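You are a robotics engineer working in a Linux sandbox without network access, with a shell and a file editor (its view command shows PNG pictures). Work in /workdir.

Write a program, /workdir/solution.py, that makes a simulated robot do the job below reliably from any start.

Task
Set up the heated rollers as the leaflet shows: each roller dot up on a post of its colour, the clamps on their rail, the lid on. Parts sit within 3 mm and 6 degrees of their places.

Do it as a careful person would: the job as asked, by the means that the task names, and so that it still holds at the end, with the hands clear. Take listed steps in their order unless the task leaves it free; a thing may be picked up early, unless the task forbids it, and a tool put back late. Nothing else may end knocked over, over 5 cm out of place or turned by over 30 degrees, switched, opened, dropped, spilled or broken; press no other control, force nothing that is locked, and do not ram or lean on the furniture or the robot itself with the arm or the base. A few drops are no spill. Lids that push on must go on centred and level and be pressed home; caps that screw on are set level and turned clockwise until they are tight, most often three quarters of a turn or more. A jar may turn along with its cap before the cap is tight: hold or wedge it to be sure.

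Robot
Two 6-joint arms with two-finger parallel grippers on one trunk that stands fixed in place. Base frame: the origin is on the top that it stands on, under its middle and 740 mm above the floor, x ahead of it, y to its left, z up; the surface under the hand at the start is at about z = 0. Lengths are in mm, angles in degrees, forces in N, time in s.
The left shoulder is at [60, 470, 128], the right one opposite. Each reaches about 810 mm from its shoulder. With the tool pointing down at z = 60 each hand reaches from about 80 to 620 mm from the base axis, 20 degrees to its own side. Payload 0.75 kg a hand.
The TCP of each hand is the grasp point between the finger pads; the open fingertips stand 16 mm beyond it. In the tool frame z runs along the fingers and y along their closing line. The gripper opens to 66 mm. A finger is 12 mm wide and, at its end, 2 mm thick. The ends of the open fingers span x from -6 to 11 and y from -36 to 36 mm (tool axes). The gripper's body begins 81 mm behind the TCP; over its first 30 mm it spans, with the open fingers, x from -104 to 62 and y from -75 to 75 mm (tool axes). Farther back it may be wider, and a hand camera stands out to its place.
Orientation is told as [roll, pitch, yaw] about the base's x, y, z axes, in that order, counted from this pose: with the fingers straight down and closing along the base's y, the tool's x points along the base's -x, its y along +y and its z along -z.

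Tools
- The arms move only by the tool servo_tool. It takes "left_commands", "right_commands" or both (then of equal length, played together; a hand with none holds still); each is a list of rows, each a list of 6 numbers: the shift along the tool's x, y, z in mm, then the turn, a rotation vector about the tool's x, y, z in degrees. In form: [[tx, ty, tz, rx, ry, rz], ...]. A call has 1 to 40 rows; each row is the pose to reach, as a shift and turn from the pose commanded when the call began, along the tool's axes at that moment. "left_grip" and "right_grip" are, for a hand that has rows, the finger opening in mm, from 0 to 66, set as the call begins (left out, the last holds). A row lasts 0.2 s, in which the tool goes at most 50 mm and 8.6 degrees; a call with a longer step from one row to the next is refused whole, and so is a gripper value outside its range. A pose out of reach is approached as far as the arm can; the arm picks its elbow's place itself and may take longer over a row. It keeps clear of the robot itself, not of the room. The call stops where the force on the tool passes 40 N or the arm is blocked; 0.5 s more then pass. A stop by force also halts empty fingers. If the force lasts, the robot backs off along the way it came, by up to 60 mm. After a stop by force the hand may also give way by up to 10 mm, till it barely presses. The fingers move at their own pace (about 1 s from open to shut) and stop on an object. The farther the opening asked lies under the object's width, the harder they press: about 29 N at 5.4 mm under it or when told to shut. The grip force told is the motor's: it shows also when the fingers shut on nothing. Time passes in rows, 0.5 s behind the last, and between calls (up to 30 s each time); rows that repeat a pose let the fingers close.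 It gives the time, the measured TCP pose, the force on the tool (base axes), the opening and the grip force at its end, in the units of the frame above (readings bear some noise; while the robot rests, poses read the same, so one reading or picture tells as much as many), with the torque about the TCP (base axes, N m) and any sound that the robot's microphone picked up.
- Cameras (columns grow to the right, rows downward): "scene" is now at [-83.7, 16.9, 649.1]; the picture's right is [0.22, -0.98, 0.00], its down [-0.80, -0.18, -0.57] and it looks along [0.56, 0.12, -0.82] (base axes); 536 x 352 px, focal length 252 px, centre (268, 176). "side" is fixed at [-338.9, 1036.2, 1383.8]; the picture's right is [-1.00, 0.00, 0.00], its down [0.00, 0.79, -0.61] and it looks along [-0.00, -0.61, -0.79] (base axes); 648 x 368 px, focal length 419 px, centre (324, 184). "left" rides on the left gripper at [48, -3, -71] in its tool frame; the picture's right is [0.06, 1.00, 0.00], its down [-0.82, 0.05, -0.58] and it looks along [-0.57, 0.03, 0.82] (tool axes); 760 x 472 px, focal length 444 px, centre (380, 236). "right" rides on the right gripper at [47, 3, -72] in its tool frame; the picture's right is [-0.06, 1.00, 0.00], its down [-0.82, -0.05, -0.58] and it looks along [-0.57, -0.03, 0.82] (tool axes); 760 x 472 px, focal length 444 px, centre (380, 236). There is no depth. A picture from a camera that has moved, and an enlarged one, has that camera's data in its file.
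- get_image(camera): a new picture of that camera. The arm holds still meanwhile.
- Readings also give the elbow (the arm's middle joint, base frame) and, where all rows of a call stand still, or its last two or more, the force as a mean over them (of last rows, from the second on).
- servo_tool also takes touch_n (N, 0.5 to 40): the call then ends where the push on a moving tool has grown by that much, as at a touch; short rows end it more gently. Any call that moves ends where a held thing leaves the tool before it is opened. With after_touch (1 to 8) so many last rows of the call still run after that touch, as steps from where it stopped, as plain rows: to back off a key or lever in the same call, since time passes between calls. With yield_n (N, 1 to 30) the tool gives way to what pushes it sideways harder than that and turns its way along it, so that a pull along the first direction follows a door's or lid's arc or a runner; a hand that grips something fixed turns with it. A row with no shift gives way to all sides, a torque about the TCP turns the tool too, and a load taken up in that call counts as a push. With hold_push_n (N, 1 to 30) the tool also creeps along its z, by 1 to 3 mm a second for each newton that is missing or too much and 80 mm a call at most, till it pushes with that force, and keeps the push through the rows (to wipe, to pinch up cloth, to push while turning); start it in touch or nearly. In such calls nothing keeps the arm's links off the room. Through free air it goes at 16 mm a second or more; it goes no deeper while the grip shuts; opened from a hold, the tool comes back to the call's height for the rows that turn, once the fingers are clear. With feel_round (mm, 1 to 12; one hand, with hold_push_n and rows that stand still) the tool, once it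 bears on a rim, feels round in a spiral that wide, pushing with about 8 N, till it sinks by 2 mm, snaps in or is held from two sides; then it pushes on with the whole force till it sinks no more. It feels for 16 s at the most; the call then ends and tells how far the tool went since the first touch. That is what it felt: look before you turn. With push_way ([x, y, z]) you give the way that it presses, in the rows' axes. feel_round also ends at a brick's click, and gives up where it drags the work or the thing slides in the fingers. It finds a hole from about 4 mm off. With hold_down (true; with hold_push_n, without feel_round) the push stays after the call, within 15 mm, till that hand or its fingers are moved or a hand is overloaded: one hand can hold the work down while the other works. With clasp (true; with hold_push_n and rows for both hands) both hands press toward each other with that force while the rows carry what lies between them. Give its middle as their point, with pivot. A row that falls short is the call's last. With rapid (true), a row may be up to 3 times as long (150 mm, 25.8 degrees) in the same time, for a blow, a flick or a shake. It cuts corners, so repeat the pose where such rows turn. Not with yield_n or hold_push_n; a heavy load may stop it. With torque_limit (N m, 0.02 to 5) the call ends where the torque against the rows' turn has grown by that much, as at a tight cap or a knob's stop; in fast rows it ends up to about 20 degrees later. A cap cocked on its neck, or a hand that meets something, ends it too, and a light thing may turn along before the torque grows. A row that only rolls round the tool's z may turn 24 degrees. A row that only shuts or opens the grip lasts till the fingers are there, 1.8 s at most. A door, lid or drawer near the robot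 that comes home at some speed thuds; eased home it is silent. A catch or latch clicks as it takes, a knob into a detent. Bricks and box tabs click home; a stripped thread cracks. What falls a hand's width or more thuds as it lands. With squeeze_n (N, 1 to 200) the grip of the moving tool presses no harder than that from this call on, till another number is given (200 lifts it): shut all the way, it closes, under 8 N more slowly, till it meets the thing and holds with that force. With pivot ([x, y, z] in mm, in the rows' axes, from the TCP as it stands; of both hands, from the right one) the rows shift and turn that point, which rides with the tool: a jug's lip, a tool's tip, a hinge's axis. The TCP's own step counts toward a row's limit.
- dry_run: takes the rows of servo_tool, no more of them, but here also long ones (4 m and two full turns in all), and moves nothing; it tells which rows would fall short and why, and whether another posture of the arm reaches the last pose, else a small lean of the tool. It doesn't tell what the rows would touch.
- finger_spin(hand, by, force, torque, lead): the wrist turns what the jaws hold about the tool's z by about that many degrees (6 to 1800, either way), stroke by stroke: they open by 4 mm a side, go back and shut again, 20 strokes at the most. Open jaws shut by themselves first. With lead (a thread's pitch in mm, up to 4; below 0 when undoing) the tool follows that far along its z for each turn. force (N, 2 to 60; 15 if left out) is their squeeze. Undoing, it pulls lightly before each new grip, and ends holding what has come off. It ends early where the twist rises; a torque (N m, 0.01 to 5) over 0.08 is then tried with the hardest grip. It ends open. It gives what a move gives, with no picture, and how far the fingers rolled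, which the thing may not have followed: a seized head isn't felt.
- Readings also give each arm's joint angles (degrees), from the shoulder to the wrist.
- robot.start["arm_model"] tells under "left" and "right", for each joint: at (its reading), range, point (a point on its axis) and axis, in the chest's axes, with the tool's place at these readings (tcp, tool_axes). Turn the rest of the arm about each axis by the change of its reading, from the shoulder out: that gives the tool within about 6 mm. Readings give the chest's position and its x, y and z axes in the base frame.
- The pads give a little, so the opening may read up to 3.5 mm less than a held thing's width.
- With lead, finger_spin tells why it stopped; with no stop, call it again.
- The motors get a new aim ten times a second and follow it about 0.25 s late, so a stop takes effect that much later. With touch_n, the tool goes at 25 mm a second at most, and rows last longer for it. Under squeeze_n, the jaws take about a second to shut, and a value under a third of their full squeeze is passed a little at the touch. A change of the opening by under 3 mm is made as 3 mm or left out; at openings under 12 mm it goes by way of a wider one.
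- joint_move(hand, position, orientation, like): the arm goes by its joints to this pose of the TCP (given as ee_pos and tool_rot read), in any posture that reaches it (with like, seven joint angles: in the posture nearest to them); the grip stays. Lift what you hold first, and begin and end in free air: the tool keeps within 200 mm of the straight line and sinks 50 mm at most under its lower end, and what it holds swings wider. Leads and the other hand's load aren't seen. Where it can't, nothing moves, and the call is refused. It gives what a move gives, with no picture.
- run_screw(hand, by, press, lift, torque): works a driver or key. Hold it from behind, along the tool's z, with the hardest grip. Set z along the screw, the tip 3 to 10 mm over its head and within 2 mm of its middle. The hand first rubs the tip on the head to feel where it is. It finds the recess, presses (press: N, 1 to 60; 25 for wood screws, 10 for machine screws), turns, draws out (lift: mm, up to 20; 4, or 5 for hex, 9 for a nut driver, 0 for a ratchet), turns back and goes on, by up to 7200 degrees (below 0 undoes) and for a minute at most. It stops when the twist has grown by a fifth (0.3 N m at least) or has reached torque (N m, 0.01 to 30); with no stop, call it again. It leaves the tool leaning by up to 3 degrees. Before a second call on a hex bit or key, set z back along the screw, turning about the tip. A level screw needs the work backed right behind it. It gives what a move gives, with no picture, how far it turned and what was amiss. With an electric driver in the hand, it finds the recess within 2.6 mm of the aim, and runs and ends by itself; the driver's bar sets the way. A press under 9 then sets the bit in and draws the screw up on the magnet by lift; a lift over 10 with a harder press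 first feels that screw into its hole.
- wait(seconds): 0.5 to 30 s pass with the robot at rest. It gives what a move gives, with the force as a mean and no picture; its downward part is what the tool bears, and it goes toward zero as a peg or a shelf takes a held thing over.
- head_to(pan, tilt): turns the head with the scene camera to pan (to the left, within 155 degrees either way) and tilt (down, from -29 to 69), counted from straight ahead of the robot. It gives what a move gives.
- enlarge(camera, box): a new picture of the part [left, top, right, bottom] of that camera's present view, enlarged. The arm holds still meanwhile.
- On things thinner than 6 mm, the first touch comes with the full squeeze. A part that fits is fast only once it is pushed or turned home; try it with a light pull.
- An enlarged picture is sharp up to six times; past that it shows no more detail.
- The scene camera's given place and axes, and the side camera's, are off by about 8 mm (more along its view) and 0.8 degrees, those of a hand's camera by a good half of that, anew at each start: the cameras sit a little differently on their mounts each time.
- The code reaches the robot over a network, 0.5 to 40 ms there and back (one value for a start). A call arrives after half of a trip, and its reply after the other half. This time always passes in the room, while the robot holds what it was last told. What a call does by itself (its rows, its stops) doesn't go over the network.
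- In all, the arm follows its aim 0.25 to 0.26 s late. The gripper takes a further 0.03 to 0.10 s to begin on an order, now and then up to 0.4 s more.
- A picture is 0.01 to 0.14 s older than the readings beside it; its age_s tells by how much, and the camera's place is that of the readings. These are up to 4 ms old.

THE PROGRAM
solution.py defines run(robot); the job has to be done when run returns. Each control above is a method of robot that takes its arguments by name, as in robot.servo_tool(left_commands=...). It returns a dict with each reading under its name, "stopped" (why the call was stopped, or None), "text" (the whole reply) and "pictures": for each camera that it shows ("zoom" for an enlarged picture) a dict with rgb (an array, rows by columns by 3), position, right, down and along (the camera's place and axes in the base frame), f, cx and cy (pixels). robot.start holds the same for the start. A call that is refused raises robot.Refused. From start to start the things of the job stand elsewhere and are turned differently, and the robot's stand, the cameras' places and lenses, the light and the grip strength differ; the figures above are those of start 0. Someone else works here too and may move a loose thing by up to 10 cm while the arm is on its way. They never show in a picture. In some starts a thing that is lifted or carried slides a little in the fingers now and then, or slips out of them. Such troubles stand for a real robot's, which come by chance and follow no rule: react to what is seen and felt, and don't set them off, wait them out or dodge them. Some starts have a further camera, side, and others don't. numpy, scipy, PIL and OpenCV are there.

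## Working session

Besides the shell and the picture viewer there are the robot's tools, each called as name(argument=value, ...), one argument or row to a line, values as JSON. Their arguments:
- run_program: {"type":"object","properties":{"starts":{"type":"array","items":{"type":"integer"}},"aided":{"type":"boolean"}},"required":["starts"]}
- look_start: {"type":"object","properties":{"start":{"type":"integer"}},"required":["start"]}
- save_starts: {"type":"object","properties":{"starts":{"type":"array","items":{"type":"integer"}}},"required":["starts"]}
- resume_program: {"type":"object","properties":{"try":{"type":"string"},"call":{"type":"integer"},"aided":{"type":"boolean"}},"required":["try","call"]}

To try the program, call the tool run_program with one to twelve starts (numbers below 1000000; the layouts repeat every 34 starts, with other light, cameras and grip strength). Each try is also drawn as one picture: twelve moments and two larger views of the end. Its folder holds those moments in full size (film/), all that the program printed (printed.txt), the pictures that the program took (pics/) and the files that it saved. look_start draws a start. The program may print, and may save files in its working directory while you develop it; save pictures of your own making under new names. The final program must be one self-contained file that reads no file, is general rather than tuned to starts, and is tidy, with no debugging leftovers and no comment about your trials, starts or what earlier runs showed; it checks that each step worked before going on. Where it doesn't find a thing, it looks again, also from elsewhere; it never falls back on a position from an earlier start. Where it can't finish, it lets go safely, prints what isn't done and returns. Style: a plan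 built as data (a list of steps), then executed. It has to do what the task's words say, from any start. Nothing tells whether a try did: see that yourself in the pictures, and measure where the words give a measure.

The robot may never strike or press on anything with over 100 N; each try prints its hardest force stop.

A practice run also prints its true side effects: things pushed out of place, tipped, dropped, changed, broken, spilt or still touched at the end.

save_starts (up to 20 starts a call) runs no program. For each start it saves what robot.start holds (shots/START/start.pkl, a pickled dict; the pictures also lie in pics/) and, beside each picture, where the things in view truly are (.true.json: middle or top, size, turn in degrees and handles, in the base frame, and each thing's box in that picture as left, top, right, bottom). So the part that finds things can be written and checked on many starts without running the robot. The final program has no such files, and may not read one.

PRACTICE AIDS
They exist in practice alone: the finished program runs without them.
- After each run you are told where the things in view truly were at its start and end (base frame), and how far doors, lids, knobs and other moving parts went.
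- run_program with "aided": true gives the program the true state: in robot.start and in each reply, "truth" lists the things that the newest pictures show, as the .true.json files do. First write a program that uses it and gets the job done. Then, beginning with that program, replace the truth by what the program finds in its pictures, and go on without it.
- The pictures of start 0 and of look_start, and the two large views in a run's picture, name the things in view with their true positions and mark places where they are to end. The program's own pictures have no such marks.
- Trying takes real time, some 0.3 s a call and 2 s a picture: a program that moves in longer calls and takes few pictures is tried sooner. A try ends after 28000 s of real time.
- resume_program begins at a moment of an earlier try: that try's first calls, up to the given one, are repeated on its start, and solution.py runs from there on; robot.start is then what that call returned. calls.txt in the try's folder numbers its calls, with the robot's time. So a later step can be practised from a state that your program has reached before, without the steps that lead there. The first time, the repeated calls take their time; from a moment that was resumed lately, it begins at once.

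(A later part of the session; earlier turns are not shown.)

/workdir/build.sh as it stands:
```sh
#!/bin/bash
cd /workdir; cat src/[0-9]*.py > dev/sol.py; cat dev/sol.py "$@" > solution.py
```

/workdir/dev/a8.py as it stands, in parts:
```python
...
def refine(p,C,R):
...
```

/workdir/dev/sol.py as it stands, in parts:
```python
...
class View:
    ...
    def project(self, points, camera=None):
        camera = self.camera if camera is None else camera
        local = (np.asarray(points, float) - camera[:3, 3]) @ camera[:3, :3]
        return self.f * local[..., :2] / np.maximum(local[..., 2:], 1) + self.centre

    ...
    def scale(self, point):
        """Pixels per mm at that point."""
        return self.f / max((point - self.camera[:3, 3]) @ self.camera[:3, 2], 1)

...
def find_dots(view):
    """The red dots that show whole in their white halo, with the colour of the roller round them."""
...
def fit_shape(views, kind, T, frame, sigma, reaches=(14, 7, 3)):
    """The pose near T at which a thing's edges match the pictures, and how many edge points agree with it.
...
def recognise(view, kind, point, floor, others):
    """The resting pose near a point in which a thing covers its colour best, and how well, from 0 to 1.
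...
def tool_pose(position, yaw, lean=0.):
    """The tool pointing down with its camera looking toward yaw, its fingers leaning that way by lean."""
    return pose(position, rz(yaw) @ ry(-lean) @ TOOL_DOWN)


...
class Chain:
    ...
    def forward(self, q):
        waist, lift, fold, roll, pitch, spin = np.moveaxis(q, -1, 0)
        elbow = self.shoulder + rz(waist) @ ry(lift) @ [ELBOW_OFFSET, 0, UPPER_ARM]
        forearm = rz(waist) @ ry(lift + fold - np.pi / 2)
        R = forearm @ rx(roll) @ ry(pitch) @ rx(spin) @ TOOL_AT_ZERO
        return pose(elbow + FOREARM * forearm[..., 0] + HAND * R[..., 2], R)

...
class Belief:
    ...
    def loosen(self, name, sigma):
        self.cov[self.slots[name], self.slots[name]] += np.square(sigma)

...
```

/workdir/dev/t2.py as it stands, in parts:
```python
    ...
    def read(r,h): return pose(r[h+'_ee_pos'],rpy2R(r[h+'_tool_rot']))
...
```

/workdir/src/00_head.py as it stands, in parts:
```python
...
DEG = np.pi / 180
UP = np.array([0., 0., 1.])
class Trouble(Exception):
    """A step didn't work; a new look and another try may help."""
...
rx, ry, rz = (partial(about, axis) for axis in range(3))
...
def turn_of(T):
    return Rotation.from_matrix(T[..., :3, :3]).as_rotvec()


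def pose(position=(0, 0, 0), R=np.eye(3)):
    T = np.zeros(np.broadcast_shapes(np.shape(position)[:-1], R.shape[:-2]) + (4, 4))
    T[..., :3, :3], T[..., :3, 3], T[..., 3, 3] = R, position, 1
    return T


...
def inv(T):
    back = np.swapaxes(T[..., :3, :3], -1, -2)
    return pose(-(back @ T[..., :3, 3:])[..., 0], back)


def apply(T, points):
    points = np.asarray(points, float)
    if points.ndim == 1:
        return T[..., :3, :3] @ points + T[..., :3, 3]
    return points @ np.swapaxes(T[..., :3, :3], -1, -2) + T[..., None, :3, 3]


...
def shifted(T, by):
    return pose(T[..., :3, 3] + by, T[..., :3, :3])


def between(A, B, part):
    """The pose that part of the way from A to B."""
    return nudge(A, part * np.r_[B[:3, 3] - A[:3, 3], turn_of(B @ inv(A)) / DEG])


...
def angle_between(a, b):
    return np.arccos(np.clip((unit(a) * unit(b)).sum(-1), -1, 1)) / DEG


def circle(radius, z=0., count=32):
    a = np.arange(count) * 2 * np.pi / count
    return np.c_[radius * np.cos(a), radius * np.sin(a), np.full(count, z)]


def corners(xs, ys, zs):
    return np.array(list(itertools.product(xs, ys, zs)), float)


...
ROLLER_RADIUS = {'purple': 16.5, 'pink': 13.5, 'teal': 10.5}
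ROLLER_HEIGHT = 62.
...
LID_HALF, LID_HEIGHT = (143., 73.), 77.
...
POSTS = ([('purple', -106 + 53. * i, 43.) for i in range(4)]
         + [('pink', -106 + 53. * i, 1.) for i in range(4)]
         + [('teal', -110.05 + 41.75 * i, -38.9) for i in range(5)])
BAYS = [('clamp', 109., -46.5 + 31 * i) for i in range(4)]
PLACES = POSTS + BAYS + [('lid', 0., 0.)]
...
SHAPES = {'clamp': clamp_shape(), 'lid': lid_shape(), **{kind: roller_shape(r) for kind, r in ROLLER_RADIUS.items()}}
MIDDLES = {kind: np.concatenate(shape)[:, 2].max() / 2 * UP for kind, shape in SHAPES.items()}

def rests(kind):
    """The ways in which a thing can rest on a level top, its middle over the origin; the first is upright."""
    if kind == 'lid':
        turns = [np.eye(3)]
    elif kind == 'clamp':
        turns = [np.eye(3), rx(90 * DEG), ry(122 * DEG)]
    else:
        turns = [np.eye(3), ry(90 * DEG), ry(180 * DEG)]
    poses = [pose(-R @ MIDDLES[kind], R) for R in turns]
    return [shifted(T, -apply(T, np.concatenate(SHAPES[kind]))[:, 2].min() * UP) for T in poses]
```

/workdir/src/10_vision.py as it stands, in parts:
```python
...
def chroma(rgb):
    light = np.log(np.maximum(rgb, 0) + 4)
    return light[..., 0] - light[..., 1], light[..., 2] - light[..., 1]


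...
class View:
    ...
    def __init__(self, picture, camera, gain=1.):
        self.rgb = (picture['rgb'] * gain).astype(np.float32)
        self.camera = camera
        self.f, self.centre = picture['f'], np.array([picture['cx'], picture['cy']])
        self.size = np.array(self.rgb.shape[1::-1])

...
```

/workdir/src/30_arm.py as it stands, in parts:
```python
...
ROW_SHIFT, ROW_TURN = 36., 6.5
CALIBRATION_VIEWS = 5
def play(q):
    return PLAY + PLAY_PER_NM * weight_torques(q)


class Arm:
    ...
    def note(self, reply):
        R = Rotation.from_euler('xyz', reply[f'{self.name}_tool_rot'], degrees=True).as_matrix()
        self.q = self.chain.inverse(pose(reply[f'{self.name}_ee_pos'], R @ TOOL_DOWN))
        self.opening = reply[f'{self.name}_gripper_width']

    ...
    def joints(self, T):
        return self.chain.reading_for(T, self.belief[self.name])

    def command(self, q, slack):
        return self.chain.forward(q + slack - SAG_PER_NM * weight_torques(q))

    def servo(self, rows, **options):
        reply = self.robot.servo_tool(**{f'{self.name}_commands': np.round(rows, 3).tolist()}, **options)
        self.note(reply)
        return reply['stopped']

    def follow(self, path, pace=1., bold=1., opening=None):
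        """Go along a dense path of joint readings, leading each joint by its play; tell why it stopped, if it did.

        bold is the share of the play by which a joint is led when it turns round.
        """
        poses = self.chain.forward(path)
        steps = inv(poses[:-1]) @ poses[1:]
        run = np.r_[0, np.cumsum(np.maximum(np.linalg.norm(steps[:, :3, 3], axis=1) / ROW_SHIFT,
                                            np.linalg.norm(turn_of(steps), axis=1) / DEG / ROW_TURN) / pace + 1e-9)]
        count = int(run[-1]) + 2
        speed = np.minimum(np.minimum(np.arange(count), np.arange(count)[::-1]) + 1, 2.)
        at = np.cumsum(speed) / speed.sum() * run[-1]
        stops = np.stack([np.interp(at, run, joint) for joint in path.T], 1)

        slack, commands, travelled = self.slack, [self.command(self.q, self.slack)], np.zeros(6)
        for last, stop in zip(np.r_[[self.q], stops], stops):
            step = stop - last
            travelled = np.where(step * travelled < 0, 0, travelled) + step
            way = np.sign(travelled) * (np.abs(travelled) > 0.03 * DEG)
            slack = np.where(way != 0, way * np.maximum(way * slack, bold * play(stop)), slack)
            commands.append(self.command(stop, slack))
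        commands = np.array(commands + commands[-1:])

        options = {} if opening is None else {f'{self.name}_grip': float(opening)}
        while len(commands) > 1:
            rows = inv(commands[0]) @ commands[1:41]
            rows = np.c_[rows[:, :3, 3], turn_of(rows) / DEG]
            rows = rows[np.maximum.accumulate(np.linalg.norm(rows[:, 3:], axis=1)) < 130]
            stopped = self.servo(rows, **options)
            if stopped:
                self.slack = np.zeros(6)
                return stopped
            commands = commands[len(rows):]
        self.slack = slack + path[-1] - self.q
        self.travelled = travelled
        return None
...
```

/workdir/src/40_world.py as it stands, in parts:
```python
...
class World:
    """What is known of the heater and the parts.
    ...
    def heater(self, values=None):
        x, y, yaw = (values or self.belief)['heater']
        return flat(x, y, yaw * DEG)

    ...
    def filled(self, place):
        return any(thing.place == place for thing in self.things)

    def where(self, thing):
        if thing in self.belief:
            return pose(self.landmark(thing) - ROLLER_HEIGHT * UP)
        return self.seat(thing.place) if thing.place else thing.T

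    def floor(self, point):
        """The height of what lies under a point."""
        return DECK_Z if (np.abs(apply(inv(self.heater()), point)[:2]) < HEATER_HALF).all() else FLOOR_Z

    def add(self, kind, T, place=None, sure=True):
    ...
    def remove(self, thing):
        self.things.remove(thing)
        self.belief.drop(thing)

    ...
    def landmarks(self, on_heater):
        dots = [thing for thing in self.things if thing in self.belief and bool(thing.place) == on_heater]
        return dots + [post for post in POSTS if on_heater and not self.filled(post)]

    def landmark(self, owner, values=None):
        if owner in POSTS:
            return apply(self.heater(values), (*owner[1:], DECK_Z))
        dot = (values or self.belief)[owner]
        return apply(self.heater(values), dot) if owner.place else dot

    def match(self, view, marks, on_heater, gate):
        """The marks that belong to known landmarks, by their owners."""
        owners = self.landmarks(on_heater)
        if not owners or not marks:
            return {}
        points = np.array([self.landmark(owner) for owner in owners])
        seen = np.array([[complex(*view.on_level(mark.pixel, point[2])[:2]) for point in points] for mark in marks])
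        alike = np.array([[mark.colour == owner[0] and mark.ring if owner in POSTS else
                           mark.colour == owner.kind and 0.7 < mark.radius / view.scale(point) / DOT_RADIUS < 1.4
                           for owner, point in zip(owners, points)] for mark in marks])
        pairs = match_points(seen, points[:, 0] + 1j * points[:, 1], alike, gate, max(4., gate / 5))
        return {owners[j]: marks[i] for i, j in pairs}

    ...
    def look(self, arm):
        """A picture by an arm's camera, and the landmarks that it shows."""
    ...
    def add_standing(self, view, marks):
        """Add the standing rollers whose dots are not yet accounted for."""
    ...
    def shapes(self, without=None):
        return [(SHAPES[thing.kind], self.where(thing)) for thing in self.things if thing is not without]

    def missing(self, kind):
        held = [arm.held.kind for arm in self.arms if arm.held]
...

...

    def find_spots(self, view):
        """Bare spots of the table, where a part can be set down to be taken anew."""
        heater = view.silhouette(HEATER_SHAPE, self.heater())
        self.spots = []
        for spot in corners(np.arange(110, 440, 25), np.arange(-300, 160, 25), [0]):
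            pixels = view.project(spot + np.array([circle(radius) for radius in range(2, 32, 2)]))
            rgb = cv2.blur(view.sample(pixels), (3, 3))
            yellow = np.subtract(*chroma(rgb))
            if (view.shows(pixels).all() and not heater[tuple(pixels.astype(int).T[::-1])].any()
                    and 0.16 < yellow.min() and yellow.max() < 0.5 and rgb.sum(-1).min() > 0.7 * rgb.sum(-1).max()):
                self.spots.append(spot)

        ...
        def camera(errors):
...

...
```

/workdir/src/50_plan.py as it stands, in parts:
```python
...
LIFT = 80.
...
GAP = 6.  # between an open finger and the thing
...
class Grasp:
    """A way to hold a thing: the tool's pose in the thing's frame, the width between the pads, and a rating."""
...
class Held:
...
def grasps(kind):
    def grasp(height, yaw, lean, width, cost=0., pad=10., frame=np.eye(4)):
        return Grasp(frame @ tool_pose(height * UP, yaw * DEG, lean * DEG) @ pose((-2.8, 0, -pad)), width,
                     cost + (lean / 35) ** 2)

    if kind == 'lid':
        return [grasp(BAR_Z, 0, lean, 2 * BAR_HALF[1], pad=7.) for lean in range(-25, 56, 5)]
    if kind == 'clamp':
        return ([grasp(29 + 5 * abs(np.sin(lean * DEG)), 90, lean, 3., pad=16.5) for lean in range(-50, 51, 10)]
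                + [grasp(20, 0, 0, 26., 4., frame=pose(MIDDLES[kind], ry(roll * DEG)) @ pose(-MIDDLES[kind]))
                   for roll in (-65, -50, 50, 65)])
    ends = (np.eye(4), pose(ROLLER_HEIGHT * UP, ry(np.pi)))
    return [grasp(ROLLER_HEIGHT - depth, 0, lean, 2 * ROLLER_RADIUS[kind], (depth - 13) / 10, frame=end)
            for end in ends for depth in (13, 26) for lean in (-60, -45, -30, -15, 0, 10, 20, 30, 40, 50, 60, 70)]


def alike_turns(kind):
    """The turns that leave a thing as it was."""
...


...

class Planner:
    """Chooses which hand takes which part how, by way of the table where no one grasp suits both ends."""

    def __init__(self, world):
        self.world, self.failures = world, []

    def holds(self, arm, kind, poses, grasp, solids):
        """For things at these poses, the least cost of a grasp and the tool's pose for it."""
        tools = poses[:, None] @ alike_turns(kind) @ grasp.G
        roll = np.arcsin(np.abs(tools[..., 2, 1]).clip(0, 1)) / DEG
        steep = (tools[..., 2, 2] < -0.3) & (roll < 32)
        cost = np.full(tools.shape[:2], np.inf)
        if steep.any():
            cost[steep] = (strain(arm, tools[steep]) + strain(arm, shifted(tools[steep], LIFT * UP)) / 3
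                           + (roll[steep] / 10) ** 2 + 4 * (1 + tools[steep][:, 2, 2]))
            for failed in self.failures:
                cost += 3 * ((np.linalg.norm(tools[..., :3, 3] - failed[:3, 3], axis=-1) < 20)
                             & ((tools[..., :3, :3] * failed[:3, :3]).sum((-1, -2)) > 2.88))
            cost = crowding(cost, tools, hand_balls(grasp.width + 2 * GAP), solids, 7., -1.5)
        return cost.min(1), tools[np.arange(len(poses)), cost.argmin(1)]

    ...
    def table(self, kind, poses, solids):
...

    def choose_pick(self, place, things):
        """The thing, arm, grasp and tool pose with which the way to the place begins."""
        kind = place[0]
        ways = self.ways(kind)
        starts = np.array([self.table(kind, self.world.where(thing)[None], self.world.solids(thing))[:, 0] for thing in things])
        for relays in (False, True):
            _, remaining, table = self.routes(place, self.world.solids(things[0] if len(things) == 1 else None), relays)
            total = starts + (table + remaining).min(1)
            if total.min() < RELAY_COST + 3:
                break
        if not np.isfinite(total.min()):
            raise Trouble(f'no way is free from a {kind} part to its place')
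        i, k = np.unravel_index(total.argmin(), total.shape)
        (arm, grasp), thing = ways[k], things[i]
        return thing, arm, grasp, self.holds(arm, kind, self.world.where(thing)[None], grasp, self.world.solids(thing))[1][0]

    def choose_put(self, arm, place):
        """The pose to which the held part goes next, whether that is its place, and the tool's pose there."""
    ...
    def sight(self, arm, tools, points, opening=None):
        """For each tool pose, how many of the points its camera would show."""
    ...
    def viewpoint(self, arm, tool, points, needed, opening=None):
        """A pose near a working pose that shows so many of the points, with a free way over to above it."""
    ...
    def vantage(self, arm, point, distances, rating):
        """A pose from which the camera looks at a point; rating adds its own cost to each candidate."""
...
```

```bash
cd /workdir && python - <<'EOF'
def sub(path, old, new, count=1):
    s=open(path).read(); assert old in s, (path, old); open(path,'w').write(s.replace(old,new,count))
p='/workdir/src/30_arm.py'
s=open(p).read()
i=s.index('    def servo(')
s=s[:i]+'''    def servo(self, rows, **options):
        try:
            reply = self.robot.servo_tool(**{f'{self.name}_commands': np.round(rows, 3).tolist()}, **options)
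        except self.robot.Refused as refusal:
            raise Trouble(f'a move was refused ({refusal})') from refusal
        self.note(reply)
        if reply['stopped']:
            self.slack = np.zeros(6)
            raise Trouble(f'the {self.name} arm was stopped ({reply["stopped"]})')

    def follow(self, path, pace=1., bold=1., free=True):
        """Go along a dense path of joint readings, leading each joint by its play.

        bold is the share of the play by which a joint is led when it turns round; free tells that the
        tool ends in free air, where each joint that has come a long way trails by just its play.
        """
        poses = self.chain.forward(path)
        steps = inv(poses[:-1]) @ poses[1:]
        run = np.r_[0, np.cumsum(np.maximum(np.linalg.norm(steps[:, :3, 3], axis=1) / ROW_SHIFT,
                                            np.linalg.norm(turn_of(steps), axis=1) / DEG / ROW_TURN) / pace + 1e-9)]
        count = int(run[-1]) + 2
        speed = np.minimum(np.minimum(np.arange(count), np.arange(count)[::-1]) + 1, 2.)
        at = np.cumsum(speed) / speed.sum() * run[-1]
        stops = np.stack([np.interp(at, run, joint) for joint in path.T], 1)

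        slack, commands, travelled = self.slack, [self.command(self.q, self.slack)], np.zeros(6)
        for last, stop in zip(np.r_[[self.q], stops], stops):
            step = stop - last
            travelled = np.where(step * travelled < 0, 0, travelled) + step
            way = np.sign(travelled) * (np.abs(travelled) > 0.03 * DEG)
            slack = np.where(way != 0, way * np.maximum(way * slack, bold * play(stop)), slack)
            commands.append(self.command(stop, slack))
        commands = np.array(commands + commands[-1:])

        while len(commands) > 1:
            rows = inv(commands[0]) @ commands[1:41]
            rows = np.c_[rows[:, :3, 3], turn_of(rows) / DEG]
            rows = rows[np.maximum.accumulate(np.linalg.norm(rows[:, 3:], axis=1)) < 130]
            self.servo(rows)
            commands = commands[len(rows):]
        self.slack = np.where(free & (np.abs(travelled) > 2 * DEG), np.sign(travelled) * play(self.q),
                              slack + path[-1] - self.q)

    def glide(self, *poses, pace=0.5, **options):
        """Take the tool in straight lines through these poses."""
        poses = (self.tool(),) + poses
        path = self.joints(np.array([between(A, B, part) for A, B in zip(poses, poses[1:])
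                                     for part in np.linspace(0, 1, 13)[1:]]))
        self.follow(np.r_[[self.q], path], pace, **options)

    def miss(self, T, point=(0, 0, 0)):
        """How far a point that rides on the tool is from where the pose T would have it."""
        return apply(self.tool(), point) - apply(T, point)

    def settle(self, T, across, along, point=(0, 0, 0), tries=3):
        """Correct the tool's pose until that point is within across of the plumb line and within along of its height."""
        for _ in range(tries):
            x, y, z = self.miss(T, point)
            if np.hypot(x, y) < across and abs(z) < along:
                return
            self.glide(T, pace=0.3, bold=0.75, free=False)

    def grip(self, opening):
        self.servo(np.zeros((1, 6)), **{f'{self.name}_grip': float(min(opening, 66))})
'''
open(p,'w').write(s)

p='/workdir/src/40_world.py'
sub(p,'''    def find_spots(''','''    def refine(self, thing, view):
        """Measure a loose thing anew in a close view."""
        kind, T, fit = thing.kind, thing.T, 1.
        middle = apply(T, MIDDLES[kind])
        if kind == 'lid':
            T, agree = fit_shape([view], kind, T, pose(middle), (6, 6, 1, 0.3, 0.3, 4), (24, 12, 6, 3))
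        else:
            T, fit = recognise(view, kind, middle, self.floor(middle), self.shapes(thing))
            if kind in ROLLER_RADIUS and T[:3, 2] @ thing.T[:3, 2] < 0:
                T = T @ END_OVER_END
            T, agree = fit_shape([view], kind, T, T @ pose(MIDDLES[kind]), (3, 3, 3, 8, 8, 10 * (kind == 'clamp')), (9, 5, 3))
        if fit < 0.3 or agree < 25:
            raise Trouble(f'a {kind} part is not where it was')
        thing.sure &= kind not in ROLLER_RADIUS or T[:3, 2] @ thing.T[:3, 2] > 0.8
        thing.T = T

    def find_spots(''')
sub('/workdir/src/00_head.py',"\n\ndef rests(kind):","END_OVER_END = pose(ROLLER_HEIGHT * UP, ry(np.pi))\n\n\ndef rests(kind):")
p='/workdir/src/50_plan.py'
sub(p,"    ends = (np.eye(4), pose(ROLLER_HEIGHT * UP, ry(np.pi)))\n","")
sub(p,"for end in ends for depth in (13, 26) for lean in","for end in (np.eye(4), END_OVER_END) for depth in (13, 26)\n            for lean in")
EOF
cat > src/60_job.py <<'EOF'


# ---------------------------------------------------------------- the job

# Heights over its place at which a part is lined up, and at which it must be found to have gone in.
STAGES = {'clamp': (27., 6.), 'lid': (22., 2.), **{kind: (55., 32.) for kind in ROLLER_RADIUS}}
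TABLE_STAGES = (14.,)


class Job:
    def __init__(self, robot):
        self.world = World(robot)
        self.planner = Planner(self.world)

    def travel(self, arm, goal):
        """Take a hand to a pose through free air, with the other hand out of the way."""
        for other in self.world.arms:
            if other is not arm:
                self.park(other)
        arm.follow(self.planner.path(arm, goal), 0.7 if arm.held else 1.)

    def park(self, arm):
        goal = tool_pose((320, arm.side * 460, 280), 0)
        if np.linalg.norm(arm.miss(goal)) > 45:
            arm.follow(self.planner.path(arm, goal), 0.7 if arm.held else 1.)

    def survey(self):
        for arm in self.world.arms:
            self.park(arm)
        return self.world.survey()

    def calibrate(self, arm):
        """Learn an arm's errors from unlike views of the heater and, if it has them in reach, the loose rollers."""
        world = self.world

        def look_at(points):
            def rating(tools):
                likeness = sum(np.exp(-(np.linalg.norm(turn_of(inv(view) @ tools), axis=1) / DEG / 35) ** 2)
                               for view in arm.views)
                return 3 * likeness - 0.5 * np.minimum(self.planner.sight(arm, tools, points), 11)

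            self.travel(arm, self.planner.vantage(arm, points.mean(0), (200, 240, 280), rating))
            world.look(arm)

        if len(arm.views) < CALIBRATION_VIEWS:
            for _ in range(2 * CALIBRATION_VIEWS):
                if len(arm.views) < CALIBRATION_VIEWS:
                    look_at(world.points(True))
            if len(arm.views) < CALIBRATION_VIEWS:
                raise Trouble(f'the {arm.name} camera does not make out the heater')
            loose = world.points(False)
            if len(loose) >= 4 and arm.side * loose[:, 1].mean() > 0:
                look_at(loose)

    def inspect(self, thing):
        """Look at an end of a roller that doesn't stand dot up, to tell which end has the dot."""
        world = self.world
        arm = min(world.arms, key=lambda arm: np.linalg.norm(thing.T[:3, 3] - arm.chain.shoulder))
        self.calibrate(arm)
        middle, axis = apply(thing.T, MIDDLES[thing.kind]), thing.T[:3, 2]

        def rating(tools):
            slant = angle_between(axis, apply(tools, arm.mount[:3, 3]) - middle)
            return (np.maximum(np.minimum(slant, 180 - slant) - 40, 0) / 8) ** 2

        self.travel(arm, self.planner.vantage(arm, middle, (160, 200), rating))
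        view, _, _ = world.look(arm)
        world.refine(thing, view)
        if thing.T[:3, 2] @ (view.camera[:3, 3] - middle) < 0:
            thing.T = thing.T @ END_OVER_END
        dot = view.project(apply(thing.T, ROLLER_HEIGHT * UP))
        if not any(np.linalg.norm(mark.pixel - dot) < 4 * view.scale(middle) for mark in find_dots(view)):
            thing.T = thing.T @ END_OVER_END
        thing.sure = True

    def approach(self, arm, thing, grasp, tool):
        """Go to where the hand's camera shows a thing, and measure it there."""
        world = self.world
        standing = thing in world.belief
        points = apply(world.where(thing), circle(5, ROLLER_HEIGHT, 4) if standing else OUTPOSTS[thing.kind])
        self.travel(arm, self.planner.viewpoint(arm, tool, points, len(points), grasp.width + 2 * GAP))
        arm.grip(grasp.width + 2 * GAP)
        if standing:
            world.belief.loosen(thing, (3, 3, 0))
        view, found, marks = world.look(arm)
        if not standing:
            world.refine(thing, view)
        elif thing not in found:
            raise Trouble(f'a {thing.kind} roller is not where it was')
        world.add_standing(view, marks)

    def pick(self, place):
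        """Take a part for that place in a hand."""
        world = self.world
        things = [thing for thing in world.things if thing.kind == place[0] and not thing.place]
        if not things:
            raise Trouble(f'no loose {place[0]} part is to be seen')
        things = [thing for thing in things if thing.sure] or things[:1]
        looked = None
        for _ in range(5):
            if not things[0].sure:
                self.inspect(things[0])
            thing, arm, grasp, tool = self.planner.choose_pick(place, things, looked)
            if looked and looked[0] is arm and np.linalg.norm(turn_of(inv(looked[1]) @ tool)) < 24 * DEG:
                break
            self.calibrate(arm)
            self.approach(arm, thing, grasp, tool)
            things, looked = [thing], (arm, tool)
        else:
            raise Trouble(f'the views of a {place[0]} part disagree')

        if abs(arm.opening - grasp.width - 2 * GAP) > 3:
            arm.grip(grasp.width + 2 * GAP)
        self.planner.failures.append(tool)
        height = min(arm.miss(tool)[2], LIFT)
        near = 28 if thing in world.belief else 16
        arm.glide(shifted(tool, height * UP), shifted(tool, near * UP))
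        arm.settle(shifted(tool, near * UP), 2, 8)
        arm.glide(tool, pace=0.3, bold=0.75, free=False)
        arm.settle(tool, 2, 1.5 if thing.kind == 'clamp' else 2.5, tries=2)
        if np.abs(arm.miss(tool)).max() > 6:
            raise Trouble(f'the fingers do not get down round a {thing.kind} part')
        arm.grip(0)
        if not grasp.width - 5 < arm.opening < grasp.width + 3:
            raise Trouble(f'the fingers have not shut on a {thing.kind} part')
        G = inv(world.where(thing)) @ arm.tool()
        G = min(alike_turns(thing.kind) @ G, key=lambda G: np.linalg.norm(turn_of(inv(G) @ grasp.G)))
        nominal = inv(grasp.G) @ G
        arm.held = Held(thing.kind, Grasp(grasp.G @ pose(nominal[:3, 3] * (1, 0, 1), ry(turn_of(nominal)[1])), grasp.width))
        world.remove(thing)
        arm.glide(shifted(arm.tool(), LIFT * UP))
        self.planner.failures.pop()

    def measure_held(self, arm, view):
        """Measure in a view of the hand's camera how the part sits in the fingers."""
        kind, grasp = arm.held.kind, arm.held.grasp
        tool = view.camera @ inv(arm.camera(self.world.belief[arm.name])) @ arm.tool()
        sigma = (4, 1.5, 3, 1, 6, 1)
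        T, agree = fit_shape([view], kind, tool @ inv(grasp.G), tool @ pose(10 * UP), sigma, (24, 12, 6, 3))
        if agree < 25:
            raise Trouble(f'the {kind} part is not seen in the hand')
        grasp.G = inv(T) @ tool

    def put(self, arm, place):
        """Put the held part in its place, or on the table on its way there."""
        world, kind = self.world, arm.held.kind
        home, tool = self.planner.choose_put(arm, place)
        goal = tool @ inv(arm.held.grasp.G)
        local = inv(world.heater()) @ goal
        stages = STAGES[kind] if home else TABLE_STAGES
        self.travel(arm, self.planner.viewpoint(arm, tool, world.points(True), 5 if home else 1e9))
        view, found, _ = world.look(arm)
        self.measure_held(arm, view)
        if home:
            if kind != 'lid' and len(set(found) & set(world.landmarks(True))) < 2:
                raise Trouble('the heater is not where it was')
            goal = world.heater() @ local
        tool, foot = goal @ arm.held.grasp.G, inv(arm.held.grasp.G)[:3, 3]

        self.planner.failures.append(tool)
        arm.glide(shifted(tool, min(arm.miss(tool)[2], LIFT) * UP), shifted(tool, (stages[0] + 3) * UP))
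        arm.settle(shifted(tool, stages[0] * UP), 0.8 if home else 3, 4, foot, 4)
        for height in (*stages[1:], 0):
            arm.glide(shifted(tool, height * UP), pace=0.3, bold=0.75, free=False)
            arm.settle(shifted(tool, height * UP), 9, 5 if height else 2, foot, 2)
            if arm.miss(tool, foot)[2] > height + 7:
                raise Trouble(f'the {kind} part does not go down')
        arm.grip(arm.held.grasp.width + 2 * GAP)
        arm.held = None
        thing = world.add(kind, goal, place if home else None)
        arm.glide(shifted(arm.tool(), 55 * UP))
        self.planner.failures.pop()

    def fill(self, place):
        """Bring a part to a place, looking anew and trying again after any trouble."""
        troubles = 0
        while not self.world.filled(place):
            try:
                holder = next((arm for arm in self.world.arms if arm.held), None)
                if holder:
                    self.put(holder, place)
                else:
                    self.pick(place)
            except Trouble as trouble:
                troubles += 1
                print(trouble)
                if troubles > 2:
                    raise
                self.recover()

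    def recover(self):
        for arm in self.world.arms:
            if not arm.held and arm.opening < 10:
                arm.grip(20)
            if arm.tool()[2, 3] < 200:
                arm.glide(shifted(arm.tool(), 70 * UP))
        self.survey()


PLAN = ([('survey',)] + [('fill', post) for post in POSTS]
        + [('survey',)] + [('fill', bay) for bay in BAYS]
        + [('survey',), ('fill', PLACES[-1]), ('survey',)])


def run(robot):
    job = Job(robot)
    for name, *arguments in PLAN:
        getattr(job, name)(*arguments)
EOF
python - <<'EOF'
def sub(path, old, new, count=1):
    s=open(path).read(); assert old in s, (path, old); open(path,'w').write(s.replace(old,new,count))
p='/workdir/src/40_world.py'
sub(p,'''    def match(self''','''    def points(self, on_heater):
        return np.array([self.landmark(owner) for owner in self.landmarks(on_heater)]).reshape(-1, 3)

    def match(self''')
sub('/workdir/src/60_job.py',"TABLE_STAGES = (14.,)\n","""TABLE_STAGES = (14.,)

# Points of each kind of thing that a view has to show for a good measure.
OUTPOSTS = {'clamp': corners((-15, 15), (-13, 13), (0, 30)),
            'lid': corners((-143, 143), (-73, 73), (LID_HEIGHT,)),
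            **{kind: corners((-r, r), (-r, r), (0, ROLLER_HEIGHT)) for kind, r in ROLLER_RADIUS.items()}}
""")
p='/workdir/src/50_plan.py'
sub(p,'''    def choose_pick(self, place, things):
        """The thing, arm, grasp and tool pose with which the way to the place begins."""
        kind = place[0]
        ways = self.ways(kind)
        starts = np.array([self.table(kind, self.world.where(thing)[None], self.world.solids(thing))[:, 0] for thing in things])
''','''    def choose_pick(self, place, things, favourite=None):
        """The thing, arm, grasp and tool pose with which the way to the place begins.

        Ways that are unlike the favourite (arm, tool pose) cost more.
        """
        kind = place[0]
        ways = self.ways(kind)
        starts, tools = np.zeros((len(things), len(ways))), {}
        for i, thing in enumerate(things):
            solids = self.world.solids(thing)
            for k, (arm, grasp) in enumerate(ways):
                (cost,), (tools[i, k],) = self.holds(arm, kind, self.world.where(thing)[None], grasp, solids, favourite)
                starts[i, k] = cost + grasp.cost / 2
''')
sub(p,'''        (arm, grasp), thing = ways[k], things[i]
        return thing, arm, grasp, self.holds(arm, kind, self.world.where(thing)[None], grasp, self.world.solids(thing))[1][0]
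''','''        return things[i], *ways[k], tools[i, k]
''')
sub(p,"def holds(self, arm, kind, poses, grasp, solids):","def holds(self, arm, kind, poses, grasp, solids, favourite=None):")
sub(p,'''            for failed in self.failures:
                cost += 3 * ((np.linalg.norm(tools[..., :3, 3] - failed[:3, 3], axis=-1) < 20)
                             & ((tools[..., :3, :3] * failed[:3, :3]).sum((-1, -2)) > 2.88))
''','''            for failed in self.failures:
                cost += 3 * resemble(tools, failed)
            if favourite:
                cost += 2.5 * ~(resemble(tools, favourite[1]) & (arm is favourite[0]))
''')
sub(p,'''class Planner:''','''def resemble(tools, tool):
    return ((np.linalg.norm(tools[..., :3, 3] - tool[:3, 3], axis=-1) < 25)
            & ((tools[..., :3, :3] * tool[:3, :3]).sum((-1, -2)) > 1 + 2 * np.cos(24 * DEG)))


class Planner:''')
sub('/workdir/src/60_job.py',"np.linalg.norm(turn_of(inv(looked[1]) @ tool)) < 24 * DEG","resemble(tool, looked[1])")
EOF
cat > dev/dbg.py <<'EOF'


# ======== development wrapper
import pickle, time, sys, traceback, os
np.set_printoptions(precision=1, suppress=True, linewidth=200)
LOG = open('trace.txt', 'w')
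class Rec:
    def __init__(s, robot): s.r=robot; s.start=robot.start; s.Refused=robot.Refused; s.log=[]; s.n=0; s.last=robot.start
    def __getattr__(s,n):
        def f(**k):
            r=getattr(s.r,n)(**k); s.n+=1
            if 'time_s' in r: s.last=r
            s.log.append((n,k,dict(r,pictures={c:{a:b for a,b in p.items() if a!='rgb'} for c,p in r.get('pictures',{}).items()})))
            if 'sound' in r.get('text','').lower() or 'heard' in r.get('text','').lower(): say('SOUND',[l for l in r['text'].split('\n') if 'ound' in l or 'heard' in l])
            return r
        return f
REC=None; FITS=[]
def say(*a): print('[%d %.0fs]'%(REC.n,REC.last['time_s']),*a,file=LOG,flush=True)
def hook(owner,name,after=None,before=None):
    old=getattr(owner,name) if owner else globals()[name]
    def new(*a,**k):
        if before: before(*a,**k)
        r=old(*a,**k)
        if after: after(r,*a,**k)
        return r
    if owner: setattr(owner,name,new)
    else: globals()[name]=new
def lean(T): return float(angle_between(T[:3,2],-UP))
hook(Arm,'glide',lambda r,a,*p,**k: say('   glide',a.name[0],'z%.0f'%p[-1][2,3],'miss',a.miss(p[-1]),'rot',turn_of(a.tool()@inv(p[-1]))/DEG,'F',np.array(REC.last[a.name+'_force'])))
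hook(Arm,'grip',lambda r,a,o: say('   grip',o,'->',a.opening,REC.last[a.name+'_grasp_force']))
hook(Job,'travel',lambda r,j,a,g: say('  travel',a.name[0],g[:3,3],'lean %.0f'%lean(g),'q',np.round(a.q/DEG),'miss',a.miss(g)))
def _look(r,w,a):
    v,found,marks=r
    e=[np.linalg.norm(v.project(w.landmark(o))-m.pixel) for o,m in found.items()] or [0]
    say('  look',a.name[0],'marks',len(marks),'found',len(found),'heater',len(set(found)&set(w.landmarks(True))),'res %.1f/%.1f'%(np.median(e),max(e)),'jit',w.belief['jitter'],'H',w.belief['heater'])
hook(World,'look',_look)
def _fit(r,views,kind,T,frame,sigma,reaches=None):
    d=inv(frame)@r[0]@inv(T)@frame
    say('  fit',kind,'agree',r[1],'d',d[:3,3],turn_of(d)/DEG,'at',apply(r[0],MIDDLES[kind]))
    FITS.append((REC.n,kind,T,r[0],[(v.camera,v.f,v.centre,v.size) for v in views]))
hook(None,'fit_shape',_fit)
hook(Planner,'choose_pick',lambda r,p,place,*a: say(' PICK',place,r[1].name[0],'at',p.world.where(r[0])[:3,3],'lean %.0f'%lean(r[3]),'w',r[2].width))
hook(Planner,'choose_put',lambda r,p,arm,place: say(' PUT',place,'home' if r[0] else 'table',r[1][:3,3],'lean %.0f'%lean(r[1])))
hook(World,'survey',lambda r,w,*a,**k: say('SURVEY H',w.belief['heater'],'missing',{k:w.missing(k) for k in SHAPES if w.missing(k)},'scene',w.belief['scene'],[(t.kind,t.T[:3,3]) for t in w.things if t not in w.belief and not t.place]))
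_init=Trouble.__init__
def _tr(s,*a): say('TROUBLE',*a); _init(s,*a)
Trouble.__init__=_tr
_run=run
def run(robot):
    global REC
    REC=Rec(robot); t0=time.time()
    try: _run(REC)
    except Exception: traceback.print_exc(file=LOG); print('EXC',traceback.format_exc()[-300:])
    print('calls',REC.n,'sim %.0f real %.0f'%(REC.last['time_s'],time.time()-t0))
    pickle.dump((REC.log,FITS),open('log.pkl','wb')); LOG.close()
EOF
cat > dev/x1.py <<'EOF'
PLAN=PLAN[:4]
EOF
./build.sh dev/dbg.py dev/x1.py; python -c "import solution"
```

```text
(no output)
```

run_program(
  starts=[13],
)

```text
start 13: the program ran to its end; ended at 105 s after 74 calls; force stops 0; side effects: none; picture: runs/009_start13/film.png
truly, at the start (base frame, mm): roller heater middle [346.0, -47.0, 47.0], turned 180.0 degrees; large purple hair roller middle [281.0, -185.0, 35.0], turned 90.0 degrees; large purple hair roller middle [397.0, -235.0, 35.0], turned 90.0 degrees; large purple hair roller middle [339.0, -285.0, 35.0], turned 90.0 degrees; large purple hair roller middle [455.0, -335.0, 35.0], turned 90.0 degrees; medium pink hair roller middle [455.0, -185.0, 35.0], turned 90.0 degrees; medium pink hair roller middle [339.0, -235.0, 35.0], turned 90.0 degrees; medium pink hair roller middle [397.0, -285.0, 35.0], turned 90.0 degrees; medium pink hair roller middle [178.0, -268.0, 31.0], turned 14.0 degrees; small teal hair roller middle [339.0, -185.0, 35.0], turned 90.0 degrees; small teal hair roller middle [455.0, -235.0, 35.0], turned 90.0 degrees; small teal hair roller middle [176.0, -349.0, 31.0], turned -68.0 degrees; small teal hair roller middle [397.0, -335.0, 35.0], turned 90.0 degrees; small teal hair roller middle [397.0, -185.0, 35.0], turned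 90.0 degrees; yellow roller clamp middle [139.0, -329.0, 19.0], turned -167.0 degrees; yellow roller clamp middle [339.0, -383.0, 23.0], turned -15.0 degrees
truly, at the end (base frame, mm): roller heater middle [346.0, -47.0, 47.0], turned 179.0 degrees; large purple hair roller middle [399.0, -91.0, 79.0], turned 79.0 degrees; large purple hair roller middle [345.0, -91.0, 79.0], turned 103.0 degrees; large purple hair roller middle [452.0, -92.0, 79.0], turned 106.0 degrees; large purple hair roller middle [455.0, -335.0, 35.0], turned 90.0 degrees; medium pink hair roller middle [455.0, -185.0, 35.0], turned 90.0 degrees; medium pink hair roller middle [339.0, -235.0, 35.0], turned 90.0 degrees; medium pink hair roller middle [397.0, -285.0, 35.0], turned 90.0 degrees; medium pink hair roller middle [178.0, -268.0, 31.0], turned 14.0 degrees; small teal hair roller middle [339.0, -185.0, 35.0], turned 90.0 degrees; small teal hair roller middle [455.0, -235.0, 35.0], turned 90.0 degrees; small teal hair roller middle [176.0, -349.0, 31.0], turned -68.0 degrees; small teal hair roller middle [397.0, -335.0, 35.0], turned 90.0 degrees; small teal hair roller middle [397.0, -185.0, 35.0], turned 90.0 degrees; yellow roller clamp middle [139.0, -329.0, 19.0], turned -167.0 degrees; yellow roller clamp middle [339.0, -383.0, 23.0], turned -15.0 degrees
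solution.py:358: RuntimeWarning: invalid value encountered in log
  green = np.log(smooth[..., 1] + 5)
solution.py:359: RuntimeWarning: invalid value encountered in log
  red = np.log(smooth[..., 0] + 5) - green
calls 74 sim 105 real 102
```

```bash
cd /workdir && cat runs/009_start13/trace.txt | cut -c1-190; ls runs/009_start13/pics | head -40 | tr '\n' ' '
```

```text
[10 4s] SURVEY H [342.8 -45.2 179.7] missing {} scene [ 0.1  0.5  4.5 -1.  -0.   0. ] [('clamp', array([ 338.9, -381.8,    2. ])), ('clamp', array([ 395.8, -381. ,    2. ])), ('clamp', array
[10 4s]  PICK ('purple', -106.0, 43.0) r at [ 338.4 -283.5    2. ] lean 10 w 33.0
[11 10s]   travel r [ 306.9 -158.4  197.2] lean 30 q [ 49. -10. 112.   7.  49. -14.] miss [-0.  -1.1 -1. ]
[12 10s]   look r marks 14 found 10 heater 9 res 0.1/0.2 jit [ 0.  0. -0.  0.  0.  0.] H [343.2 -46.3 179.5]
[13 14s]   travel r [ 423.7 -132.3  217.6] lean 20 q [ 34.  25.  57.  19.  95. -82.] miss [-0.4 -1.5  1.7]
[14 14s]   look r marks 10 found 9 heater 9 res 0.1/0.2 jit [-0. -0. -0.  0.  0.  0.] H [343.  -44.3 179.7]
[16 21s]   travel r [398.7 -99.9 235.6] lean 30 q [ 36.  26.  57.  28.  93. 101.] miss [ 0.6  0.9 -2.2]
[17 21s]   look r marks 19 found 19 heater 12 res 0.0/0.2 jit [ 0.  -0.1  0.1 -0.   0.   0.1] H [343.4 -44.6 179.6]
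[18 25s]   travel r [301.6 -64.9 232.8] lean 10 q [63. 18. 65. -9. 90. 49.] miss [-1.8  1.2  1.9]
[19 25s]   look r marks 14 found 13 heater 10 res 0.1/0.2 jit [ 0.  -0.1  0.1  0.   0.  -0. ] H [343.2 -44.9 179.6]
[21 31s]   travel r [308.9 -24.1 235.6] lean 30 q [ 72.  30.  51. -32.  97. -95.] miss [-0.7 -0.4  1.5]
[22 31s]   look r marks 13 found 13 heater 10 res 0.1/0.2 jit [ 0.  0.  0.  0.  0. -0.] H [343.3 -45.3 179.7]
[23 36s]   travel r [ 375.1 -233.3  220.7] lean 20 q [ 38.  22.  64.  -5. 114.  -6.] miss [3.3 0.4 0.3]
[24 36s]   look r marks 14 found 14 heater 3 res 0.0/0.1 jit [ 0.   0.   0.1  0.  -0.   0. ] H [343.4 -45.3 179.7]
[25 38s]   travel r [ 339.3 -282.9  111.3] lean 10 q [ 35.  -6. 121.  -3.  55.   7.] miss [-0.9  0.   1.2]
[26 39s]    grip 45.0 -> 45.1 0.0
[27 39s]   look r marks 6 found 6 heater 0 res 0.0/0.1 jit [-0.  0. -0.  0.  0.  0.] H [343.4 -45.4 179.7]
[27 39s]  PICK ('purple', -106.0, 43.0) r at [ 337.1 -282.6    3.5] lean 10 w 33.0
[28 41s]    glide r z91 miss [ 0.7  0.3 -0.3] rot [-0.1 -0.1 -0.1] F [0.5 0.  1.4]
[29 42s]    glide r z63 miss [ 0.4 -0.1 -0.1] rot [-0.2 -0.1  0. ] F [0.3 0.1 1.1]
[30 44s]    grip 0 -> 31.9 23.3
[31 45s]    glide r z142 miss [-0.8  1.2 -0.6] rot [ 0.   0.3 -0.2] F [-0.4  0.2 -1.8]
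[31 45s]  PUT ('purple', -106.0, 43.0) home [449.7 -88.4 106.6] lean 10
[32 48s]   travel r [ 456.5 -130.9  186.6] lean 10 q [41. 27. 61. -1. 82. -2.] miss [-0.8  1.   0.8]
[33 48s]   look r marks 6 found 5 heater 5 res 0.2/0.2 jit [ 0.  -0.  -0.1 -0.  -0.   0. ] H [343.4 -45.4 179.7]
[33 48s]   fit purple agree 205 d [-2.4 -0.   2.8] [-0.4  1.9  0.4] at [ 456.5 -129.1  157.8]
[34 50s]    glide r z167 miss [0.7 0.7 6.8] rot [ 0.1 -0.5  0.3] F [3.  2.6 1.6]
[35 51s]    glide r z164 miss [-0.2 -0.7 -5.5] rot [-0.3 -0.  -0.2] F [1.3 1.1 1.3]
[36 52s]    glide r z164 miss [-2.  -1.3 -3.5] rot [-0.5  0.5 -0.3] F [-5.2 -2.9 -2.9]
[37 53s]    glide r z164 miss [2.5 1.9 0.9] rot [ 0.5 -0.4  0. ] F [-1.9 -2.2 -1.1]
[38 54s]    glide r z164 miss [-0.3 -2.2 -9.1] rot [-0.7  0.4  0.1] F [2.8 3.1 0.1]
[39 56s]    glide r z141 miss [-0.4  0.1  0.9] rot [ 0.  -0.3  0.2] F [5.  3.7 0.8]
[40 58s]    glide r z109 miss [ 1.1  1.3 -1.1] rot [ 0.5 -0.6 -0. ] F [1.8 1.7 2.4]
[41 58s]    grip 45.0 -> 44.8 0.0
[42 60s]    glide r z162 miss [-2.5 -3.1 -7.2] rot [-0.9  0.8 -0.1] F [-0.2  0.6 -2.3]
[42 60s]  PICK ('purple', -53.0, 43.0) r at [ 278.9 -182.7    3.7] lean 0 w 33.0
[43 63s]   travel r [ 280.3 -180.3  112.7] lean 0 q [ 53.   4. 106.  -2.  68.  -4.] miss [-1.3  1.6  3.8]
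[44 64s]    grip 45.0 -> 44.8 0.0
[45 64s]   look r marks 8 found 8 heater 6 res 0.1/0.2 jit [ 0.   0.1 -0.1 -0.   0.  -0. ] H [343.4 -45.4 179.7]
[45 64s]  PICK ('purple', -53.0, 43.0) r at [ 278.8 -182.7    3.8] lean 0 w 33.0
[46 66s]    glide r z91 miss [ 0.1 -1.1 -0.2] rot [-0.   0.1 -0. ] F [0.1 0.7 1.1]
[47 67s]    glide r z63 miss [ 3.2 -1.1 -1.7] rot [-0.2 -0.6  0.4] F [0.6 0.3 1.7]
[48 68s]    glide r z63 miss [ 0.  -0.7 -1.6] rot [-0.4 -0.   0.1] F [-0.8 -1.7 -1.9]
[49 69s]    grip 0 -> 31.1 24.0
[50 71s]    glide r z141 miss [-0.1 -0.1 -2.4] rot [-0.1  0.1  0.1] F [ 0.2 -0.1 -1.9]
[50 71s]  PUT ('purple', -53.0, 43.0) home [397.7 -87.2 105.6] lean 0
[51 74s]   travel r [ 362.2 -122.4  170.6] lean 0 q [49. 21. 73. -1. 87.  6.] miss [-1.2  0.2  1.7]
[52 74s]   look r marks 10 found 9 heater 7 res 0.1/0.1 jit [ 0.2  0.1 -0.1 -0.  -0.   0. ] H [343.4 -45.5 179.7]
[52 74s]   fit purple agree 158 d [-1.3 -0.   2.8] [-0.   0.6 -0.2] at [ 360.3 -123.   143.1]
[53 75s]    glide r z166 miss [ 3.  -2.1 -1.1] rot [-0.4 -0.6 -0.2] F [-2.8 -3.1 -0.8]
[54 76s]    glide r z163 miss [ 0.9  0.3 -1.1] rot [-0.2  0.2 -0.1] F [ 1.8  1.  -1.6]
[55 78s]    glide r z140 miss [ 1.1  0.5 -1.9] rot [ 0.1  0.  -0.1] F [6.2 5.6 0.2]
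[56 80s]    glide r z108 miss [0.8 0.5 1.8] rot [-0.1 -0.7  0.3] F [2.4 0.8 2.2]
[57 80s]    grip 45.0 -> 45.1 0.1
[58 82s]    glide r z164 miss [ 0.4  1.7 -0.5] rot [ 0.4 -0.   0. ] F [-4.  -5.6 -1.8]
[58 82s]  PICK ('purple', 0.0, 43.0) r at [ 395.1 -232.5    3.7] lean 0 w 33.0
[59 85s]   travel r [ 397.  -230.5  112.7] lean 0 q [36. 14. 95. -2. 71. -7.] miss [ 1.5 -1.  -0.2]
[60 86s]    grip 45.0 -> 45.1 0.1
[61 86s]   look r marks 3 found 3 heater 0 res 0.0/0.0 jit [ 0.1  0.1  0.   0.  -0.  -0. ] H [343.4 -45.5 179.7]
[61 86s]  PICK ('purple', 0.0, 43.0) r at [ 395.  -232.5    3.7] lean 0 w 33.0
[62 87s]    glide r z91 miss [ 0.2 -0.4  1.7] rot [ 0.1 -0.3 -0.1] F [0.2 0.5 1.7]
[63 89s]    glide r z63 miss [-0.6  0.7  0.7] rot [-0.2  0.1  0.2] F [0.4 0.2 1.5]
[64 90s]    grip 0 -> 31.4 23.5
[65 92s]    glide r z143 miss [-0.9  1.   0.4] rot [-0.1  0.1  0.3] F [ 0.2  0.5 -2.7]
[65 92s]  PUT ('purple', 0.0, 43.0) home [344.4 -86.3 107.4] lean 0
[66 95s]   travel r [362.1 -56.1 187.4] lean 0 q [55. 34. 48. -2. 98. -3.] miss [-2.6  1.   3.4]
[67 95s]   look r marks 8 found 6 heater 6 res 0.1/0.1 jit [ 0.1 -0.1  0.  -0.  -0.   0. ] H [343.3 -45.5 179.7]
[67 95s]   fit purple agree 201 d [-2.  -0.   2.8] [ 0.2  1.1 -0.2] at [359.3 -56.  159.7]
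[68 97s]    glide r z168 miss [ 1.4 -1.1 -4.6] rot [-0.3  0.2 -0.3] F [1.  1.  0.7]
[69 98s]    glide r z165 miss [ 1.5 -0.9 -1.7] rot [-0.3  0.1 -0.2] F [2.6 3.  0. ]
[70 99s]    glide r z165 miss [ 0.1  0.5 -1.6] rot [-0.2  0.1  0.1] F [3.5 4.  0.4]
[71 100s]    glide r z142 miss [0.9 0.3 0.4] rot [ 0.2 -0.1 -0. ] F [0.5 1.3 0.6]
[72 102s]    glide r z110 miss [0.7 0.9 1.6] rot [ 0.2 -0.2  0.1] F [2.1 2.3 3.4]
[73 103s]    grip 45.0 -> 45.4 0.0
[74 105s]    glide r z166 miss [ 0.7  0.4 -0.6] rot [-0.4  0.2 -0.1] F [-0.1  0.3 -2. ]
000_left.json 000_left.png 000_right.json 000_right.png 000_scene.json 000_scene.png 000_side.json 000_side.png 004_scene.json 004_scene.png 005_zoom.json 005_zoom.png 006_zoom.json 006_zoom.png 007_zoom.json 007_zoom.png 008_zoom.json 008_zoom.png 009_zoom.json 009_zoom.png 010_zoom.json 010_zoom.png 013_right.json 013_right.png 015_right.json 015_right.png 019_right.json 019_right.png 022_right.json 022_right.png 026_right.json 026_right.png 028_right.json 028_right.png 032_right.json 032_right.png 039_right.json 039_right.png 054_right.json 054_right.png 
```

```bash
cd /workdir && sed -i "s/self.rgb = (picture\['rgb'\] \* gain).astype(np.float32)/self.rgb = np.maximum(picture['rgb'] * gain, 0).astype(np.float32)/; s/light = np.log(np.maximum(rgb, 0) + 4)/light = np.log(rgb + 4)/" src/10_vision.py && ./build.sh dev/dbg.py
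```

```text
(no output)
```

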